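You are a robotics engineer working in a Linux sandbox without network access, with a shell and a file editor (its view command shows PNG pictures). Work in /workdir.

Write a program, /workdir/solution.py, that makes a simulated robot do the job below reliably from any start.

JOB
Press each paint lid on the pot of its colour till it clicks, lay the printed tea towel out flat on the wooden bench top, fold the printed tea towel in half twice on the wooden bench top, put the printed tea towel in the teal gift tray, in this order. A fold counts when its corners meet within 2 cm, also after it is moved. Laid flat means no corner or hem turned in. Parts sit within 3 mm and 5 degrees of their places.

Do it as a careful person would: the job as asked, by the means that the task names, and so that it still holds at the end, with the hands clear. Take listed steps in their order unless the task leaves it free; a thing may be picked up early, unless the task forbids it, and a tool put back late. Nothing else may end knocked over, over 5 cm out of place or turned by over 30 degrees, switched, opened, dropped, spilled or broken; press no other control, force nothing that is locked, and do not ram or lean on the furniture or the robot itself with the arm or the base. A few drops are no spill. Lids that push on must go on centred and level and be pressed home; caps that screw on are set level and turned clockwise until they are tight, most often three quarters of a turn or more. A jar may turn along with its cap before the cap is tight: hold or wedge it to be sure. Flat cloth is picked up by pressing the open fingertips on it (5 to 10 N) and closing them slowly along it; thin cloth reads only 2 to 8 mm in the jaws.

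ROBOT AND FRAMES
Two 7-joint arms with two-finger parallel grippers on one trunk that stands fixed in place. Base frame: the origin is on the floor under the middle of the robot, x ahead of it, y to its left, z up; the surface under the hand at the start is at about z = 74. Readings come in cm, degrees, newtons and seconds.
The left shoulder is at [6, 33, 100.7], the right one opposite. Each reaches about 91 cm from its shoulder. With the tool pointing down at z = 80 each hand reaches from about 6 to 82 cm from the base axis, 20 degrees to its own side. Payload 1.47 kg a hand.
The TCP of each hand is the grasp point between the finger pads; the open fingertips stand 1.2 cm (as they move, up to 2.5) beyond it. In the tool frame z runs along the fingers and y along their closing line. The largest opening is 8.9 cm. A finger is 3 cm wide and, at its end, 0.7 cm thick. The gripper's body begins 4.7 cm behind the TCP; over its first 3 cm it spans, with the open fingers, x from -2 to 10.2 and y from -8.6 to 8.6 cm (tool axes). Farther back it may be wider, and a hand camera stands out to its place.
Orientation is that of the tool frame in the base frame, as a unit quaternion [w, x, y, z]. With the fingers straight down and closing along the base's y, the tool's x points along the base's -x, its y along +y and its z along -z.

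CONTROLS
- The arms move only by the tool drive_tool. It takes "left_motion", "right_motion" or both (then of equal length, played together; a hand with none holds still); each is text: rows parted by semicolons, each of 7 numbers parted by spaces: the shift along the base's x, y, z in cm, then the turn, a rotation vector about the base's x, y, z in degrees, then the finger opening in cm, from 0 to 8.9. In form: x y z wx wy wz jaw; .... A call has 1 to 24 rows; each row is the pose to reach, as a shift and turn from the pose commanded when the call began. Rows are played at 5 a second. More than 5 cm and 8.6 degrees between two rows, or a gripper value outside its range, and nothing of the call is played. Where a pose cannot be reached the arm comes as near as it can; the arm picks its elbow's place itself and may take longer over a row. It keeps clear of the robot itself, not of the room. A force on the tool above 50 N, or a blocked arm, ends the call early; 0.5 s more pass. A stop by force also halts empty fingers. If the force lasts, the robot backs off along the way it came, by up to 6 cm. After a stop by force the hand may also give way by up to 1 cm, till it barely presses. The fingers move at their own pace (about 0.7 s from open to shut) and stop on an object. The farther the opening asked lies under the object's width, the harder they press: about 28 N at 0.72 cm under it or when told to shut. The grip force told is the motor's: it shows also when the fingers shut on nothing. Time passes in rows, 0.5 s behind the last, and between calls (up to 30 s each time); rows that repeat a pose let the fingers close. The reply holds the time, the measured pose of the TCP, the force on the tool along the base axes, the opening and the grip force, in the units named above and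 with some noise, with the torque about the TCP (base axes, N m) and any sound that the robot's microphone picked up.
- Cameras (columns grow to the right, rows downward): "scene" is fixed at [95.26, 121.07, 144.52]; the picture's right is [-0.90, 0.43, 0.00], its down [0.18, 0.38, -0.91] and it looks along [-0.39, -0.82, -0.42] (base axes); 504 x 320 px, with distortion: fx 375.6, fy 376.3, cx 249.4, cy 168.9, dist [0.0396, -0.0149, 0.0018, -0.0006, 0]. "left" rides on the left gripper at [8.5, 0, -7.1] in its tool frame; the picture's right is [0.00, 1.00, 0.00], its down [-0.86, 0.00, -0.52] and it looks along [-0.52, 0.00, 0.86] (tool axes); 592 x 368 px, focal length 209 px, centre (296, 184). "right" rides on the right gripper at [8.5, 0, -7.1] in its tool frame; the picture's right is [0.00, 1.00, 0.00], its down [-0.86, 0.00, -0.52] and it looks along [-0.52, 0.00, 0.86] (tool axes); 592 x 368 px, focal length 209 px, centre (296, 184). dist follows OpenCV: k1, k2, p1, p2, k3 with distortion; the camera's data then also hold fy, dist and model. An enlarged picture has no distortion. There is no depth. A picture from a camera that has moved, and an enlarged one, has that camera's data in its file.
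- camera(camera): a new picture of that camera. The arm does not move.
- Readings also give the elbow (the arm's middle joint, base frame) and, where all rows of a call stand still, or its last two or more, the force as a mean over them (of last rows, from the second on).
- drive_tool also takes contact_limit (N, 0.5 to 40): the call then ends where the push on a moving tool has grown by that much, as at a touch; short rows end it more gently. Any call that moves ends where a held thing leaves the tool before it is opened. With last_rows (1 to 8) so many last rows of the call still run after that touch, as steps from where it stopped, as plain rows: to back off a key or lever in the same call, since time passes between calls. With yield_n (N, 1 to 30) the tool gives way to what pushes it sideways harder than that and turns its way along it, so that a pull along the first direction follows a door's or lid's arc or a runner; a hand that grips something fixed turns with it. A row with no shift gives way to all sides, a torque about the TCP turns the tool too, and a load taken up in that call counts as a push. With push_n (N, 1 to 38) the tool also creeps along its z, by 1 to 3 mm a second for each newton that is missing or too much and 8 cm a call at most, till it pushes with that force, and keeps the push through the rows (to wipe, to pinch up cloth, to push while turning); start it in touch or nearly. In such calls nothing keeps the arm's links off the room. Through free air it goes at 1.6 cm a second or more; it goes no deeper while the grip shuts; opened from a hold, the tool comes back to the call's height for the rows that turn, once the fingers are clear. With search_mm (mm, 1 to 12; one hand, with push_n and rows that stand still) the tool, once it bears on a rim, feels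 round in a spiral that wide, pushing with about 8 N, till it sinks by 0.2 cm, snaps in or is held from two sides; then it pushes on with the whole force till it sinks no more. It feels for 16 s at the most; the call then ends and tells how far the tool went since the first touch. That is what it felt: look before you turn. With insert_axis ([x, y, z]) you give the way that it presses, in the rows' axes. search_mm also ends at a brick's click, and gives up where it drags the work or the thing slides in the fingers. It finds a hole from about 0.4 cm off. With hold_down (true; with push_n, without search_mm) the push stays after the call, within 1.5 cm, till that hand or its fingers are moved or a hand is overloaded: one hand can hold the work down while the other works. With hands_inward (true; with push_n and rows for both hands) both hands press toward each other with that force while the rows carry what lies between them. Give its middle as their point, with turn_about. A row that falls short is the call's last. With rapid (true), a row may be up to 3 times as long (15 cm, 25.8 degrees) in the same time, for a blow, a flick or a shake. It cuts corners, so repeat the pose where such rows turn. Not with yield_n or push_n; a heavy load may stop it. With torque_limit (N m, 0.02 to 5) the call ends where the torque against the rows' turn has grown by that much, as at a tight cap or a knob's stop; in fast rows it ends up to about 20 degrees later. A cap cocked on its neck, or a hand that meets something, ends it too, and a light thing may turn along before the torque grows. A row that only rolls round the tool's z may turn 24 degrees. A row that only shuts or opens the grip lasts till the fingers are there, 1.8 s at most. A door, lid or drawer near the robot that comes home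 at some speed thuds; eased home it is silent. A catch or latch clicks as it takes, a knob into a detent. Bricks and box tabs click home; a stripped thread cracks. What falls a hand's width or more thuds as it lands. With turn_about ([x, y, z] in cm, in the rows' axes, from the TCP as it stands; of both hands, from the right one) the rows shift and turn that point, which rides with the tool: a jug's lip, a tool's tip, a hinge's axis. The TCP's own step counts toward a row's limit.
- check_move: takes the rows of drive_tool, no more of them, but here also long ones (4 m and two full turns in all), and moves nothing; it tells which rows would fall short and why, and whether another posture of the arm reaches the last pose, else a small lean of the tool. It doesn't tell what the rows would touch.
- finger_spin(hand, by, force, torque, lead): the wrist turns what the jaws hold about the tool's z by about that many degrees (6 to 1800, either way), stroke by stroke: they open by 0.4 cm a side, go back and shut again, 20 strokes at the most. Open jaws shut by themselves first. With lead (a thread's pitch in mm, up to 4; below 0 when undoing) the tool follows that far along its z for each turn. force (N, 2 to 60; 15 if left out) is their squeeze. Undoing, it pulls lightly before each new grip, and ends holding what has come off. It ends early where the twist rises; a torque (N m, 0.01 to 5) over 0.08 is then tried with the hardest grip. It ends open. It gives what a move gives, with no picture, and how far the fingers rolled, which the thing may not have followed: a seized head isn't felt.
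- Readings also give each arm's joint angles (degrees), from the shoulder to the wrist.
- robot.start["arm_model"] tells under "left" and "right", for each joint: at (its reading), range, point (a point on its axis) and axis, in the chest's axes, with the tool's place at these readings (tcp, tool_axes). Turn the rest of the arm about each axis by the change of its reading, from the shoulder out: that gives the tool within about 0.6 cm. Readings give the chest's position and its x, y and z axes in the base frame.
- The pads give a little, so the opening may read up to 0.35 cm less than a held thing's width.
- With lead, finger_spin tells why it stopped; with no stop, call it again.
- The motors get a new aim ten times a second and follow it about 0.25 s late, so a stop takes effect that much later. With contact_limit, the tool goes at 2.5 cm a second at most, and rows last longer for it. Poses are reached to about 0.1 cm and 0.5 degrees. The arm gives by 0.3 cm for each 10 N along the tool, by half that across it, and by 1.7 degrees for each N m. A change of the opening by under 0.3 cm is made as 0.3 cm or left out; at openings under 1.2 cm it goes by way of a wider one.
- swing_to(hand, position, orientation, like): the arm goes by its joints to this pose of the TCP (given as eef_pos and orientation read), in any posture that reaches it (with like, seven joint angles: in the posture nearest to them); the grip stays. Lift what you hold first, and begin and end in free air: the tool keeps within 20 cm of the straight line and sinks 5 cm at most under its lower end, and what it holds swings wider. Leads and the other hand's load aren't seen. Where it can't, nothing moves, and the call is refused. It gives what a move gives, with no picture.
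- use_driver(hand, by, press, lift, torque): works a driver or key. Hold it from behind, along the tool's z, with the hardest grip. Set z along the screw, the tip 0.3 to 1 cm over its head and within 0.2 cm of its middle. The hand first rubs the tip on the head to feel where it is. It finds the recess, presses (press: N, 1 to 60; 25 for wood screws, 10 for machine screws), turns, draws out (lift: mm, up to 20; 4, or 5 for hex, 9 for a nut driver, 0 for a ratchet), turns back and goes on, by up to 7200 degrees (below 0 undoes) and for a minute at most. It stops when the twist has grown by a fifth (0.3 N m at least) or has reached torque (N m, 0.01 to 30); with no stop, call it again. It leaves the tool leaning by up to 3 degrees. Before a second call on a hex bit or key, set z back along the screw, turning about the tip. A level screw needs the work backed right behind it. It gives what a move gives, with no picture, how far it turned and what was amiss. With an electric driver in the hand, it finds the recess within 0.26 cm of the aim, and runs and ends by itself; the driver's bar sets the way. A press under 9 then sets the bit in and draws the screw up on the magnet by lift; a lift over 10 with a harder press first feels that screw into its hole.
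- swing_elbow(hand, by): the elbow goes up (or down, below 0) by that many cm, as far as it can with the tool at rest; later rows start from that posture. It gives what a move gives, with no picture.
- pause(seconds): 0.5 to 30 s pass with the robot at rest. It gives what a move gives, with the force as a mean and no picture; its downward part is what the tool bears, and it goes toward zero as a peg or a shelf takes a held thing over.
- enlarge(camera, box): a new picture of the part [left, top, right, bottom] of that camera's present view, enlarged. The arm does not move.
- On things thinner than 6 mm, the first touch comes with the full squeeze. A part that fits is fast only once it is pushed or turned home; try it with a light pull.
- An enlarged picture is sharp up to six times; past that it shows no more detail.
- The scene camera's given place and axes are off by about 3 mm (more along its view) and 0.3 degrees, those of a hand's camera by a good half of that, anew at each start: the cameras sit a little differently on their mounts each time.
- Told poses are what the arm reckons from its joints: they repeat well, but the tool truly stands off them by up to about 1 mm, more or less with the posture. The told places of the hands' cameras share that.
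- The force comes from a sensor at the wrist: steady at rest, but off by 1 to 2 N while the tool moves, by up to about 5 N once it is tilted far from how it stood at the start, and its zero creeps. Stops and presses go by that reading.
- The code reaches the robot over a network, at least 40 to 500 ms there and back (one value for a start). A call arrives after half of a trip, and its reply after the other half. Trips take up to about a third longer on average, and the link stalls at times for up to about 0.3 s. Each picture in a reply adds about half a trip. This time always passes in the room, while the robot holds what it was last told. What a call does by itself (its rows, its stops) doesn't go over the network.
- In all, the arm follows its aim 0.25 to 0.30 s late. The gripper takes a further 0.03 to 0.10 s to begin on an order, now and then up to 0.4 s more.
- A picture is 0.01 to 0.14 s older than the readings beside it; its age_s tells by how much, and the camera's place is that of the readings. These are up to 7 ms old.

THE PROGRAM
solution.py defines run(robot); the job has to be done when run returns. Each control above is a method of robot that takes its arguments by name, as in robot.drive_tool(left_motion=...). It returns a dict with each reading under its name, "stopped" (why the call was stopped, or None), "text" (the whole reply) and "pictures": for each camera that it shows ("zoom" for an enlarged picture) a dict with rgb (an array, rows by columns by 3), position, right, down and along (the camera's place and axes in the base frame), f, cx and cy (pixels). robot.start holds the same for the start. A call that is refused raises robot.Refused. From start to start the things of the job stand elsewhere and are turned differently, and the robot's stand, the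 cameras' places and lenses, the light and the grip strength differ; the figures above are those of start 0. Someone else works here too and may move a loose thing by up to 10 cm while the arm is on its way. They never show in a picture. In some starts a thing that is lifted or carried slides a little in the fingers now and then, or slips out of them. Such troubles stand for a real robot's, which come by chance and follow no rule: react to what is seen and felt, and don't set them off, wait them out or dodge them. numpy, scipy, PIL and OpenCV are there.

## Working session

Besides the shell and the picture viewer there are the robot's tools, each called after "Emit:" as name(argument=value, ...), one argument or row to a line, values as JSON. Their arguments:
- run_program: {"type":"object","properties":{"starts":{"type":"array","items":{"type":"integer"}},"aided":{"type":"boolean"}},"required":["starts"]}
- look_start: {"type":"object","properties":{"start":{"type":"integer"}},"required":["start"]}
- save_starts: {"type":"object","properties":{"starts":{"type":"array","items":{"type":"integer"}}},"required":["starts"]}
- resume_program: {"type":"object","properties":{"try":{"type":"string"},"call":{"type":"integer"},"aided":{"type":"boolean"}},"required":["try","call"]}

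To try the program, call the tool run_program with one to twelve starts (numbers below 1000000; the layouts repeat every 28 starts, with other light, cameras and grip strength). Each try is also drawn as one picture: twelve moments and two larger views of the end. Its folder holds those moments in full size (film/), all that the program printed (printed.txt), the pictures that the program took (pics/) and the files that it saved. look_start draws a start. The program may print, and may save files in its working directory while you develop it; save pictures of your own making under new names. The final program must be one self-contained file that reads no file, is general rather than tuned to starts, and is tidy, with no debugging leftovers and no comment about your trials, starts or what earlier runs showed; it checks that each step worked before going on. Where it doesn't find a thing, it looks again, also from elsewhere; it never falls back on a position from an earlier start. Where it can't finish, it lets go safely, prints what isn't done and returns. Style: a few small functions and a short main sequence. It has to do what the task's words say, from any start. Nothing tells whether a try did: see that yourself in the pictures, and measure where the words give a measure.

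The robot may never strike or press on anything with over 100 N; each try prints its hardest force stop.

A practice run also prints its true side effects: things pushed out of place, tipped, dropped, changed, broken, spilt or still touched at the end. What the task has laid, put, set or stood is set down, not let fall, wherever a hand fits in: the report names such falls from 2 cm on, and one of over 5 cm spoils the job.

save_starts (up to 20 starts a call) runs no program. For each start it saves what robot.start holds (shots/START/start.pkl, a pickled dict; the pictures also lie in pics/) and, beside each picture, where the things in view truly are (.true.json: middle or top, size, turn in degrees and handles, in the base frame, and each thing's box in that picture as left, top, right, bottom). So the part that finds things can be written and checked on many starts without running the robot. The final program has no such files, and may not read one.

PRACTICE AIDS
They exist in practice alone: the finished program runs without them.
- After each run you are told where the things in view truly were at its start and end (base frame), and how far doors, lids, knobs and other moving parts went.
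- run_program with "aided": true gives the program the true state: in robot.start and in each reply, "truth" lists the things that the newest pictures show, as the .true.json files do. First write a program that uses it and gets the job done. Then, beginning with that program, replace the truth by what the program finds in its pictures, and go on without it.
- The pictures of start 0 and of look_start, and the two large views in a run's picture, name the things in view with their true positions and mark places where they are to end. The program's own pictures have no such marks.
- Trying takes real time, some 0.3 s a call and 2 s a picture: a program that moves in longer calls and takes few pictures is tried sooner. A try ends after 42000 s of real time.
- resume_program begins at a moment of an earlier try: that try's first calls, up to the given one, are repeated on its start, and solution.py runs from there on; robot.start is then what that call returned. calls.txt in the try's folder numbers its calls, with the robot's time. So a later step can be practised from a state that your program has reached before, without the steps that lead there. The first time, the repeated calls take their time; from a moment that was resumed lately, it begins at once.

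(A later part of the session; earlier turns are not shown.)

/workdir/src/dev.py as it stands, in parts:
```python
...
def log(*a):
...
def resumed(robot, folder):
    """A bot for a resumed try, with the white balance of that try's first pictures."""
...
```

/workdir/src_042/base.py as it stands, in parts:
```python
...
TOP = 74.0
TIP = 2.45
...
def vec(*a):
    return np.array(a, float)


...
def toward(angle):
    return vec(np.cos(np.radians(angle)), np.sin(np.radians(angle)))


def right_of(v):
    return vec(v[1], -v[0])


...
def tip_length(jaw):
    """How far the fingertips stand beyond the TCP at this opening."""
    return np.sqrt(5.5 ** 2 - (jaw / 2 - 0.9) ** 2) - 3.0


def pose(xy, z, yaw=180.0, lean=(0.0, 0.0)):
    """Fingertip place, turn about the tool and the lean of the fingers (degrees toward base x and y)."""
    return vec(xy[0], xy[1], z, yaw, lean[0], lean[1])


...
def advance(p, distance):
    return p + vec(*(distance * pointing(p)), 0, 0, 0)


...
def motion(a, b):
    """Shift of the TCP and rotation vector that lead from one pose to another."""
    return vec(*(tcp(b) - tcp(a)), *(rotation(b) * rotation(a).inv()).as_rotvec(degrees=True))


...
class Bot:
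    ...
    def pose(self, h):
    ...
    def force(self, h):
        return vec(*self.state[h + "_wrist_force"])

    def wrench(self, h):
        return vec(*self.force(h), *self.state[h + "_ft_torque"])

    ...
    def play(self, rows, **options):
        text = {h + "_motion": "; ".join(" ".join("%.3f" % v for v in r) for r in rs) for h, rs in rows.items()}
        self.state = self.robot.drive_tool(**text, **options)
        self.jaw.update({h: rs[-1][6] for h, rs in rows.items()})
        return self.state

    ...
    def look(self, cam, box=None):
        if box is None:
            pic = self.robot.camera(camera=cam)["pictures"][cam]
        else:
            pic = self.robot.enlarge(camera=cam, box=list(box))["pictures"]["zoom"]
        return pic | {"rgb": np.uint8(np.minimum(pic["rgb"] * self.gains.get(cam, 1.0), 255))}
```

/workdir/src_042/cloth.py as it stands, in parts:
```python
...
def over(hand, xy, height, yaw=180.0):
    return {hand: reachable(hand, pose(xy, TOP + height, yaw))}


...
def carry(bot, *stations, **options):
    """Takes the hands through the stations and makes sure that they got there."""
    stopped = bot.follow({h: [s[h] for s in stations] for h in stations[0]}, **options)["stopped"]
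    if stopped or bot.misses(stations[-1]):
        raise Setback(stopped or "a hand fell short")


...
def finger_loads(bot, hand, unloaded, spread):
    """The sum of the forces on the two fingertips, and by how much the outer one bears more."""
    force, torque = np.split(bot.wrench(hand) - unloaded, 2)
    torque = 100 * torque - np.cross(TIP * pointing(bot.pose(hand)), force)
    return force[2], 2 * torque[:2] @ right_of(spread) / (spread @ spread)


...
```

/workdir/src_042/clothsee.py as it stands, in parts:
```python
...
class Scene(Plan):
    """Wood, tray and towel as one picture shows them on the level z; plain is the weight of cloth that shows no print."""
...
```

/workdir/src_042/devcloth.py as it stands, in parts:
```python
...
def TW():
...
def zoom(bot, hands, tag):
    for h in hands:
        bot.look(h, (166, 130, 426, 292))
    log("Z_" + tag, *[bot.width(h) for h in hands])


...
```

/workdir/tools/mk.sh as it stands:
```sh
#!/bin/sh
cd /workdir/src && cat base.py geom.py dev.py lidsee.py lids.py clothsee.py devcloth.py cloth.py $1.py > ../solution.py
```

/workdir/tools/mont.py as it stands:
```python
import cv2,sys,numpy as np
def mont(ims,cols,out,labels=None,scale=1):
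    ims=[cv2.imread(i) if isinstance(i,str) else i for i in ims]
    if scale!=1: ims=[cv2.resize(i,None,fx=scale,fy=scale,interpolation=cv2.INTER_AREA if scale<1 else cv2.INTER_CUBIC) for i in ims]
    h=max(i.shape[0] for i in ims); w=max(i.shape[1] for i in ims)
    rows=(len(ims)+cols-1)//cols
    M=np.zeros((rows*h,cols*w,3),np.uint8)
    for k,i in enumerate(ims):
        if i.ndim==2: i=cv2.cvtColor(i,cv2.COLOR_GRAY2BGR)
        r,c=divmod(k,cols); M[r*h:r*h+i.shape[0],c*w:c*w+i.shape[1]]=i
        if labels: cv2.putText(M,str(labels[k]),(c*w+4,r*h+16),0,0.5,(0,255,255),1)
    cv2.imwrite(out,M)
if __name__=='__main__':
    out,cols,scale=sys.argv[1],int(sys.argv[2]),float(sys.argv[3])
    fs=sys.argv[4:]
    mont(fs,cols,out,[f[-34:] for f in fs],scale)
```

Emit:
resume_program(
  try="042_start552",
  call=131,
  aided=true,
)

```text
start 552: the program ran to its end; ended at 344 s after 73 calls; force stops 0; side effects: none; picture: runs/043_start552/film.png
truly, at the start (base frame, cm): red paint lid middle [38.6, -46.7, 75.5], turned 157.0 degrees; yellow paint lid middle [27.2, -64.2, 74.6], turned 158.0 degrees; green paint lid middle [45.4, -44.8, 75.3], turned 11.0 degrees; blue paint lid middle [43.3, -54.0, 75.5], turned 9.0 degrees; orange paint lid middle [26.3, -47.2, 75.3], turned -168.0 degrees; black paint lid middle [23.5, -57.1, 74.6], turned -3.0 degrees; printed tea towel middle [62.5, 30.0, 76.0], its own corners [[67.8, 36.0, 74.1], [60.4, 36.1, 74.1], [64.1, 31.7, 74.8], [66.2, 35.6, 75.3]], 21% lying open; wooden bench top top [62.3, -12.8, 74.0], turned 90.0 degrees; towel tray top [34.6, 30.4, 74.4], turned -91.0 degrees; teal gift tray middle [34.6, 30.4, 75.7], turned -91.0 degrees; lid board middle [36.3, -49.8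, 74.4], turned -90.0 degrees; paint set middle [55.3, -48.8, 76.1], turned -90.0 degrees
truly, at the end (base frame, cm): red paint lid middle [38.6, -46.7, 75.5], turned 157.0 degrees; yellow paint lid middle [27.2, -64.2, 74.6], turned 158.0 degrees; green paint lid middle [45.4, -44.8, 75.3], turned 11.0 degrees; blue paint lid middle [43.3, -54.0, 75.5], turned 9.0 degrees; orange paint lid middle [26.3, -47.2, 75.3], turned -168.0 degrees; black paint lid middle [23.5, -57.1, 74.6], turned -3.0 degrees; printed tea towel middle [45.7, -5.9, 74.3], its own corners [[58.0, -23.2, 74.1], [56.8, 11.4, 75.8], [58.4, 10.1, 74.8], [56.6, -24.2, 74.2]], 51% lying open; wooden bench top top [62.3, -12.8, 74.0], turned 90.0 degrees; towel tray top [34.6, 30.4, 74.4], turned -91.0 degrees; teal gift tray middle [34.6, 30.4, 75.7], turned -91.0 degrees; paint set middle [55.3, -48.8, 76.1], turned -90.0 degrees; lid board middle [36.3, -49.8, 74.4], turned -90.0 degrees
```

```bash
cd /workdir; grep -v "^#" runs/043_start552/log.txt | cut -c1-200; ls runs/043_start552/pics | head -40; python - <<'EOF'
import sys,glob; sys.path.insert(0,'/workdir/tools')
from common import *
fs=[f for f in sorted(glob.glob('/workdir/runs/043_start552/pics/*zoom.png'))][-16:]
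mont([cv2.imread(f) for f in fs],4,'/workdir/tmp/a.png',[f[-12:] for f in fs],0.55)
EOF
```

```text
TOPPED i9 0.3 [48.91, 10.22] 2.5 -0.05 TW (58.9 -25.2 0.2) (57.5 8.9 1.6) (57.9 9.2 0.8) (58.7 -25.1 0.1) xy 34.4 xyz 34.4 open 0.52 top 1.7
SUNK i9 0.3 TW (58.9 -25.2 0.2) (57.5 8.9 1.6) (57.9 9.2 0.8) (58.7 -25.1 0.1) xy 34.4 xyz 34.4 open 0.52 top 1.7
TOPPED i9 0.7 [48.93, 10.05] 2.5 -0.05 TW (58.9 -25.2 0.2) (57.3 8.9 1.9) (57.8 9.2 0.8) (58.7 -25.1 0.1) xy 34.4 xyz 34.4 open 0.52 top 1.9
SUNK i9 0.7 TW (58.9 -25.2 0.2) (57.2 8.9 1.9) (57.8 9.2 0.8) (58.7 -25.1 0.1) xy 34.4 xyz 34.4 open 0.52 top 1.9
TOPPED i1.7 0.3 [56.26, 9.75] 1.8 -0.05 TW (58.9 -25.2 0.2) (57.2 8.7 2.1) (57.8 9.2 0.8) (58.7 -25.1 0.1) xy 34.4 xyz 34.4 open 0.52 top 2.1
SUNK i1.7 0.3 TW (58.9 -25.2 0.2) (57.7 8.9 1.6) (58.0 9.2 0.5) (58.7 -25.1 0.1) xy 34.4 xyz 34.4 open 0.52 top 1.7
TOPPED i1.7 0.7 [56.19, 10.88] 2.8 -0.05 TW (60.1 -24.0 0.1) (56.7 10.2 2.2) (57.9 9.4 0.7) (58.8 -25.1 0.1) xy 35.4 xyz 35.4 open 0.51 top 2.2
SUNK i1.7 0.7 TW (60.1 -24.0 0.1) (57.1 10.3 1.9) (58.0 9.4 0.2) (58.8 -25.1 0.1) xy 35.4 xyz 35.5 open 0.51 top 1.9
TOPPED i16 0.1 [41.9, 10.2] 1.6 -0.05 TW (60.1 -24.0 0.1) (56.9 10.5 1.9) (57.9 9.4 0.6) (58.8 -25.1 0.1) xy 35.7 xyz 35.7 open 0.51 top 1.9
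SUNK i16 0.1 TW (60.1 -24.0 0.1) (56.9 10.5 1.9) (57.9 9.4 0.6) (58.8 -25.1 0.1) xy 35.7 xyz 35.7 open 0.51 top 1.9
TOPPED i16 0.5 [41.91, 10.1] 1.4 -0.05 TW (60.1 -24.0 0.1) (56.9 10.5 1.9) (57.9 9.4 0.6) (58.8 -25.1 0.1) xy 35.7 xyz 35.7 open 0.51 top 1.9
SUNK i16 0.5 TW (60.1 -24.0 0.1) (56.9 10.5 1.9) (57.9 9.4 0.6) (58.8 -25.1 0.1) xy 35.7 xyz 35.7 open 0.51 top 1.9
TOPPED i21 0.3 [36.89, 10.3] 3.3 -0.05 TW (60.1 -24.0 0.1) (56.8 10.5 2.0) (57.9 9.4 0.6) (58.8 -25.1 0.1) xy 35.7 xyz 35.7 open 0.51 top 3.8
SUNK i21 0.3 TW (60.1 -24.0 0.1) (56.6 10.5 2.2) (57.9 9.4 0.6) (58.8 -25.1 0.1) xy 35.7 xyz 35.7 open 0.5 top 2.7
TOPPED i21 1.0 [36.88, 10.34] 4.0 -0.05 TW (60.1 -24.0 0.1) (55.8 10.5 2.0) (57.5 9.5 0.8) (58.8 -25.1 0.1) xy 35.7 xyz 35.8 open 0.5 top 2.9
SUNK i21 1.0 TW (60.1 -24.0 0.1) (55.8 10.5 1.9) (57.5 9.5 0.8) (58.8 -25.1 0.1) xy 35.7 xyz 35.8 open 0.5 top 2.8
165_left.json
165_left.png
169_zoom.json
169_zoom.png
172_zoom.json
172_zoom.png
175_left.json
175_left.png
179_zoom.json
179_zoom.png
181_zoom.json
181_zoom.png
185_left.json
185_left.png
189_zoom.json
189_zoom.png
191_zoom.json
191_zoom.png
194_left.json
194_left.png
199_zoom.json
199_zoom.png
201_zoom.json
201_zoom.png
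204_left.json
204_left.png
208_zoom.json
208_zoom.png
210_zoom.json
210_zoom.png
214_left.json
214_left.png
218_zoom.json
218_zoom.png
220_zoom.json
220_zoom.png
223_left.json
223_left.png
228_zoom.json
228_zoom.png
```

View /workdir/tmp/a.png

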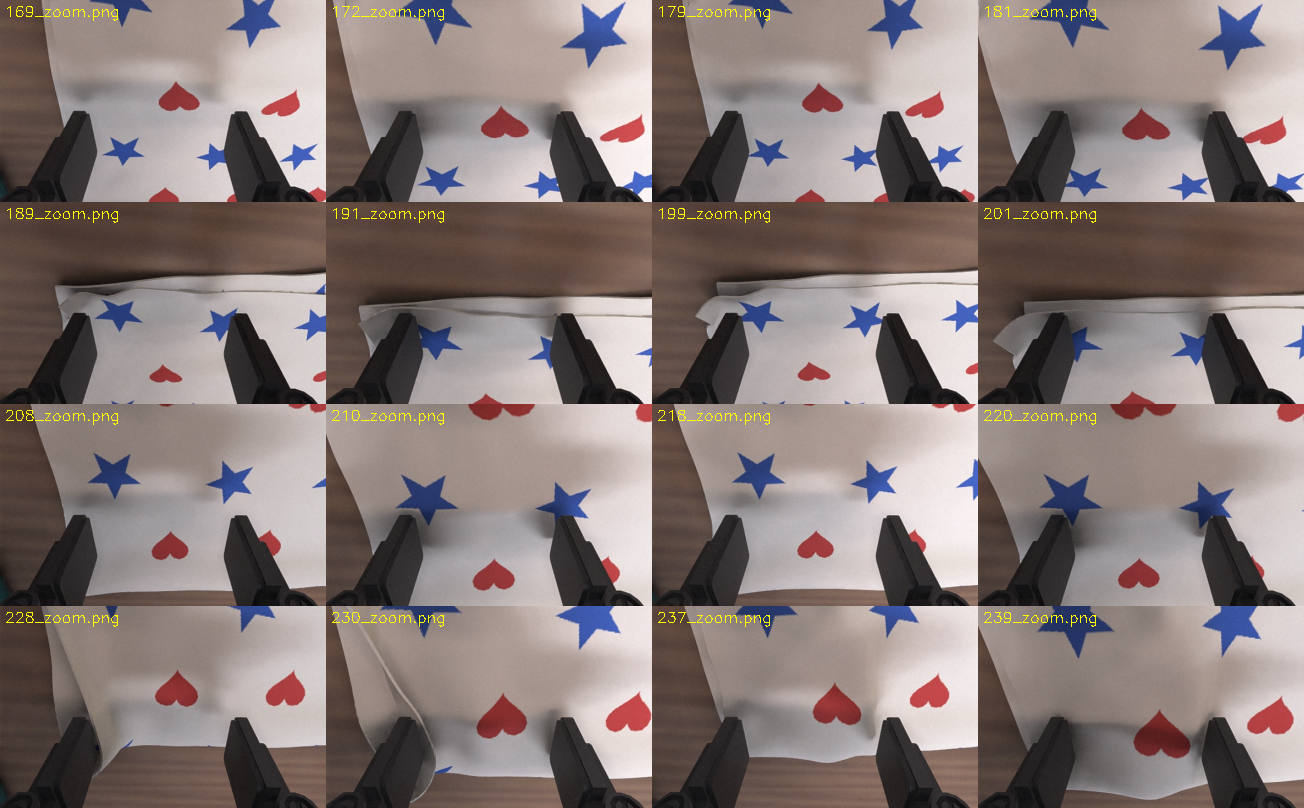

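```bash
cd /workdir; cat > src/e22.py <<'EOF'

def edge_at(bot, h, spot, out):
    scene = Scene(bot.look(h), TOP + 0.15, (spot - 6, spot + 6), 0.05, 0.01)
    points = scene.points()
    points = points[abs((points - spot) @ right_of(out)) < 1.5]
    return spot + out * (np.percentile((points - spot) @ out, 99.7))


def page(bot, h, spot, out, yaw, legs, tag):
    jaw, tilt = 8.0, 1.8
    def at(edge, s, z):
        p = pose(edge - out * (s + jaw / 2), TOP + z + np.radians(tilt) * jaw / 2, yaw, -out * tilt)
        return advance(p, TIP - tip_length(jaw))
    carry(bot, {h: at(spot, -2, 7)}, jaw=jaw)
    edge = edge_at(bot, h, spot, out)
    carry(bot, {h: at(edge, -0.5, 1.0)})
    zero = bot.wrench(h)
    base = -0.1
    for _ in range(4):
        carry(bot, {h: at(edge, -0.5, base)}, step=0.5)
        press = bot.force(h)[2] - zero[2]
        if 2.5 < press < 6:
            break
        base += np.clip((press - 4) / 25, -0.1, 0.3)
    log("LOADS", finger_loads(bot, h, zero, out * (jaw + 0.7)), base, edge)
    now = at(edge, -0.5, base)
    for leg in legs:
        bot.play({h: [[*motion(now, at(edge, s, z if z else base)), jaw] for s, z in leg]})
        now = at(edge, leg[-1][0], leg[-1][1] or base)
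        bot.look(h, (176, 160, 316, 247))
        log("STEP", tag, leg[-1], TW())
    carry(bot, {h: at(edge, leg[-1][0], 7)}, step=2)


def ramp(s0, k, zs=(0, 0.5, 1, 1.6, 2.3, 3)):
    return [[(0, 0), (s0, 0)]] + [[(s0 + k * z, z) for z in np.linspace(a, b, 4)[1:]] for a, b in zip(zs, zs[1:])]


def run(robot):
    try:
        bot = resumed(robot, "042_start552")
        carry(bot, over("right", (45, -35), 22, 90))
        corner, along = vec(58, 9.1), toward(183.5)
        out = right_of(along)
        for inset, s0, k in ((9, 0.3, 0.7), (9, 0.8, 1.0), (1.7, 0.5, 0.8), (15, 0.3, 1.4), (1.7, 1.0, 1.0)):
            page(bot, "left", corner + inset * along, out, 183.5, ramp(s0, k), "i%g" % inset)
    except Exception:
        log(_tb.format_exc())
EOF
tools/mk.sh e22
cat > tools/zz.py <<'EOF'
# zz.py RUN_startS cols scale [first [last]] : all zoom pictures
import sys,glob; sys.path.insert(0,'/workdir/tools')
from common import *
fs=sorted(glob.glob('/workdir/runs/%s/pics/*zoom.png'%sys.argv[1]))[slice(*(list(map(int,sys.argv[4:6]))+[None,None])[:2])]
mont([cv2.imread(f) for f in fs],int(sys.argv[2]),'/workdir/tmp/a.png',[f.split('/')[-1][:-9] for f in fs],float(sys.argv[3]))
EOF
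```

```text
(no output)
```

Emit:
resume_program(
  try="042_start552",
  call=131,
  aided=true,
)

```text
start 552: the program ran to its end; ended at 329 s after 86 calls; force stops 0; side effects: none; picture: runs/044_start552/film.png
truly, at the start (base frame, cm): red paint lid middle [38.6, -46.7, 75.5], turned 157.0 degrees; yellow paint lid middle [27.2, -64.2, 74.6], turned 158.0 degrees; green paint lid middle [45.4, -44.8, 75.3], turned 11.0 degrees; blue paint lid middle [43.3, -54.0, 75.5], turned 9.0 degrees; orange paint lid middle [26.3, -47.2, 75.3], turned -168.0 degrees; black paint lid middle [23.5, -57.1, 74.6], turned -3.0 degrees; printed tea towel middle [62.5, 30.0, 76.0], its own corners [[67.8, 36.0, 74.1], [60.4, 36.1, 74.1], [64.1, 31.7, 74.8], [66.2, 35.6, 75.3]], 21% lying open; wooden bench top top [62.3, -12.8, 74.0], turned 90.0 degrees; towel tray top [34.6, 30.4, 74.4], turned -91.0 degrees; teal gift tray middle [34.6, 30.4, 75.7], turned -91.0 degrees; lid board middle [36.3, -49.8, 74.4], turned -90.0 degrees; paint set middle [55.3, -48.8, 76.1], turned -90.0 degrees
truly, at the end (base frame, cm): red paint lid middle [38.6, -46.7, 75.5], turned 157.0 degrees; yellow paint lid middle [27.2, -64.2, 74.6], turned 158.0 degrees; green paint lid middle [45.4, -44.8, 75.3], turned 11.0 degrees; blue paint lid middle [43.3, -54.0, 75.5], turned 9.0 degrees; orange paint lid middle [26.3, -47.2, 75.3], turned -168.0 degrees; black paint lid middle [23.5, -57.1, 74.6], turned -3.0 degrees; printed tea towel middle [46.6, -8.7, 74.4], its own corners [[58.9, -25.3, 74.2], [58.1, 4.5, 75.6], [59.2, 6.3, 74.8], [58.7, -25.2, 74.1]], 50% lying open; wooden bench top top [62.3, -12.8, 74.0], turned 90.0 degrees; towel tray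 top [34.6, 30.4, 74.4], turned -91.0 degrees; paint set middle [55.3, -48.8, 76.1], turned -90.0 degrees; lid board middle [36.3, -49.8, 74.4], turned -90.0 degrees; teal gift tray middle [34.6, 30.4, 75.7], turned -91.0 degrees
```

```bash
cd /workdir; grep -v "^#" runs/044_start552/log.txt | cut -c1-140; python tools/zz.py 044_start552 6 0.42
```

```text
LOADS (np.float64(2.6999999999999997), np.float64(0.2591193904376025)) -0.1 [48.91, 10.22]
STEP i9 (0.3, 0) TW (58.9 -25.2 0.2) (57.4 8.2 1.7) (57.8 8.6 0.8) (58.7 -25.1 0.1) xy 33.8 xyz 33.8 open 0.51 top 1.7
STEP i9 (np.float64(0.6499999999999999), np.float64(0.5)) TW (58.9 -25.2 0.2) (57.6 8.4 1.6) (58.0 8.7 0.8) (58.7 -25.1 0.1) xy 33.9 xyz 33.
STEP i9 (np.float64(1.0), np.float64(1.0)) TW (58.9 -25.3 0.2) (57.6 8.5 1.7) (58.0 8.8 0.8) (58.7 -25.1 0.1) xy 34.1 xyz 34.1 open 0.51 top
STEP i9 (np.float64(1.42), np.float64(1.6)) TW (58.9 -25.3 0.2) (57.6 8.5 1.6) (58.0 8.8 0.8) (58.7 -25.1 0.1) xy 34.1 xyz 34.1 open 0.51 to
STEP i9 (np.float64(1.91), np.float64(2.3)) TW (58.9 -25.3 0.2) (57.6 8.5 1.6) (58.0 8.8 0.8) (58.7 -25.1 0.1) xy 34.1 xyz 34.1 open 0.51 to
STEP i9 (np.float64(2.3999999999999995), np.float64(3.0)) TW (58.9 -25.3 0.2) (57.6 8.5 1.6) (58.0 8.8 0.8) (58.7 -25.1 0.1) xy 34.1 xyz 34.
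LOADS (np.float64(3.3), np.float64(4.256236428199873)) -0.1 [48.94, 9.8]
STEP i9 (0.8, 0) TW (58.9 -25.3 0.2) (57.4 7.7 1.6) (58.0 8.4 0.9) (58.7 -25.2 0.1) xy 33.7 xyz 33.7 open 0.51 top 1.7
STEP i9 (np.float64(1.3), np.float64(0.5)) TW (58.9 -25.3 0.2) (57.2 7.4 1.5) (57.9 8.3 1.0) (58.7 -25.2 0.1) xy 33.6 xyz 33.6 open 0.5 top 
STEP i9 (np.float64(1.8), np.float64(1.0)) TW (58.9 -25.3 0.2) (57.1 7.3 1.6) (57.8 8.3 1.0) (58.7 -25.2 0.1) xy 33.6 xyz 33.6 open 0.5 top 
STEP i9 (np.float64(2.4000000000000004), np.float64(1.6)) TW (58.9 -25.3 0.2) (57.1 7.4 1.6) (57.9 8.4 0.9) (58.7 -25.2 0.1) xy 33.7 xyz 33.
STEP i9 (np.float64(3.0999999999999996), np.float64(2.3)) TW (58.9 -25.3 0.2) (57.3 7.7 1.5) (58.1 8.6 0.9) (58.7 -25.2 0.1) xy 33.9 xyz 33.
STEP i9 (np.float64(3.8), np.float64(3.0)) TW (58.9 -25.3 0.2) (57.3 7.7 1.5) (58.1 8.6 0.9) (58.7 -25.2 0.1) xy 33.9 xyz 33.9 open 0.51 top
LOADS (np.float64(3.2), np.float64(1.6285105283355281)) -0.1 [56.29, 9.21]
STEP i1.7 (0.5, 0) TW (58.9 -25.3 0.2) (57.8 6.7 1.6) (58.7 7.7 0.6) (58.7 -25.2 0.1) xy 33.0 xyz 33.0 open 0.51 top 2.0
STEP i1.7 (np.float64(0.9), np.float64(0.5)) TW (58.9 -25.3 0.2) (57.9 6.6 1.6) (58.5 7.7 0.9) (58.7 -25.2 0.1) xy 33.0 xyz 33.0 open 0.51 t
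STEP i1.7 (np.float64(1.3), np.float64(1.0)) TW (58.9 -25.3 0.2) (58.1 6.2 1.7) (58.5 7.7 0.8) (58.7 -25.2 0.1) xy 33.0 xyz 33.0 open 0.51 t
STEP i1.7 (np.float64(1.7800000000000002), np.float64(1.6)) TW (58.9 -25.3 0.2) (58.2 6.0 1.7) (58.5 7.7 0.8) (58.7 -25.2 0.1) xy 33.0 xyz 3
STEP i1.7 (np.float64(2.34), np.float64(2.3)) TW (58.9 -25.3 0.2) (58.2 6.0 1.7) (58.5 7.7 0.9) (58.7 -25.2 0.1) xy 33.0 xyz 33.0 open 0.51 
STEP i1.7 (np.float64(2.9000000000000004), np.float64(3.0)) TW (58.9 -25.3 0.2) (58.2 6.2 1.7) (58.4 7.9 0.8) (58.7 -25.2 0.1) xy 33.2 xyz 3
LOADS (np.float64(2.9000000000000004), np.float64(3.9877347405107124)) -0.1 [42.93, 9.82]
STEP i15 (0.3, 0) TW (58.9 -25.3 0.2) (58.0 6.3 1.7) (58.2 8.1 0.9) (58.7 -25.2 0.1) xy 33.4 xyz 33.4 open 0.51 top 2.2
STEP i15 (np.float64(1.0), np.float64(0.5)) TW (58.9 -25.3 0.2) (58.0 6.3 1.7) (58.1 8.1 0.8) (58.7 -25.2 0.1) xy 33.4 xyz 33.4 open 0.51 to
STEP i15 (np.float64(1.7), np.float64(1.0)) TW (58.9 -25.3 0.2) (57.8 6.3 1.8) (58.1 8.1 0.9) (58.7 -25.2 0.1) xy 33.4 xyz 33.4 open 0.5 top
STEP i15 (np.float64(2.5399999999999996), np.float64(1.6)) TW (58.9 -25.3 0.2) (57.4 6.3 2.0) (57.8 8.1 1.1) (58.7 -25.2 0.1) xy 33.4 xyz 33
STEP i15 (np.float64(3.5199999999999996), np.float64(2.3)) TW (58.9 -25.3 0.2) (57.1 6.6 1.5) (58.1 8.1 1.0) (58.7 -25.2 0.1) xy 33.4 xyz 33
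STEP i15 (np.float64(4.499999999999999), np.float64(3.0)) TW (58.9 -25.3 0.2) (57.1 6.6 1.5) (58.2 8.2 1.0) (58.7 -25.2 0.1) xy 33.5 xyz 33.
LOADS (np.float64(2.6), np.float64(1.017803063157577)) -0.1 [56.31, 8.83]
STEP i1.7 (1.0, 0) TW (58.9 -25.3 0.2) (57.7 5.1 1.6) (59.0 6.7 0.9) (58.7 -25.2 0.1) xy 32.0 xyz 32.0 open 0.5 top 2.9
STEP i1.7 (np.float64(1.5), np.float64(0.5)) TW (58.9 -25.3 0.2) (57.8 4.7 1.5) (59.0 6.3 0.9) (58.7 -25.2 0.1) xy 31.6 xyz 31.6 open 0.49 t
STEP i1.7 (np.float64(2.0), np.float64(1.0)) TW (58.9 -25.3 0.2) (57.8 4.8 1.5) (59.0 6.3 0.9) (58.7 -25.2 0.1) xy 31.6 xyz 31.6 open 0.49 t
STEP i1.7 (np.float64(2.6), np.float64(1.6)) TW (58.9 -25.3 0.2) (57.9 4.7 1.6) (59.2 6.3 0.8) (58.7 -25.2 0.1) xy 31.6 xyz 31.6 open 0.49 t
STEP i1.7 (np.float64(3.3), np.float64(2.3)) TW (58.9 -25.3 0.2) (58.1 4.5 1.6) (59.1 6.3 0.8) (58.7 -25.2 0.1) xy 31.6 xyz 31.6 open 0.5 to
STEP i1.7 (np.float64(4.0), np.float64(3.0)) TW (58.9 -25.3 0.2) (58.1 4.5 1.6) (59.2 6.3 0.8) (58.7 -25.2 0.1) xy 31.6 xyz 31.6 open 0.5 to
```

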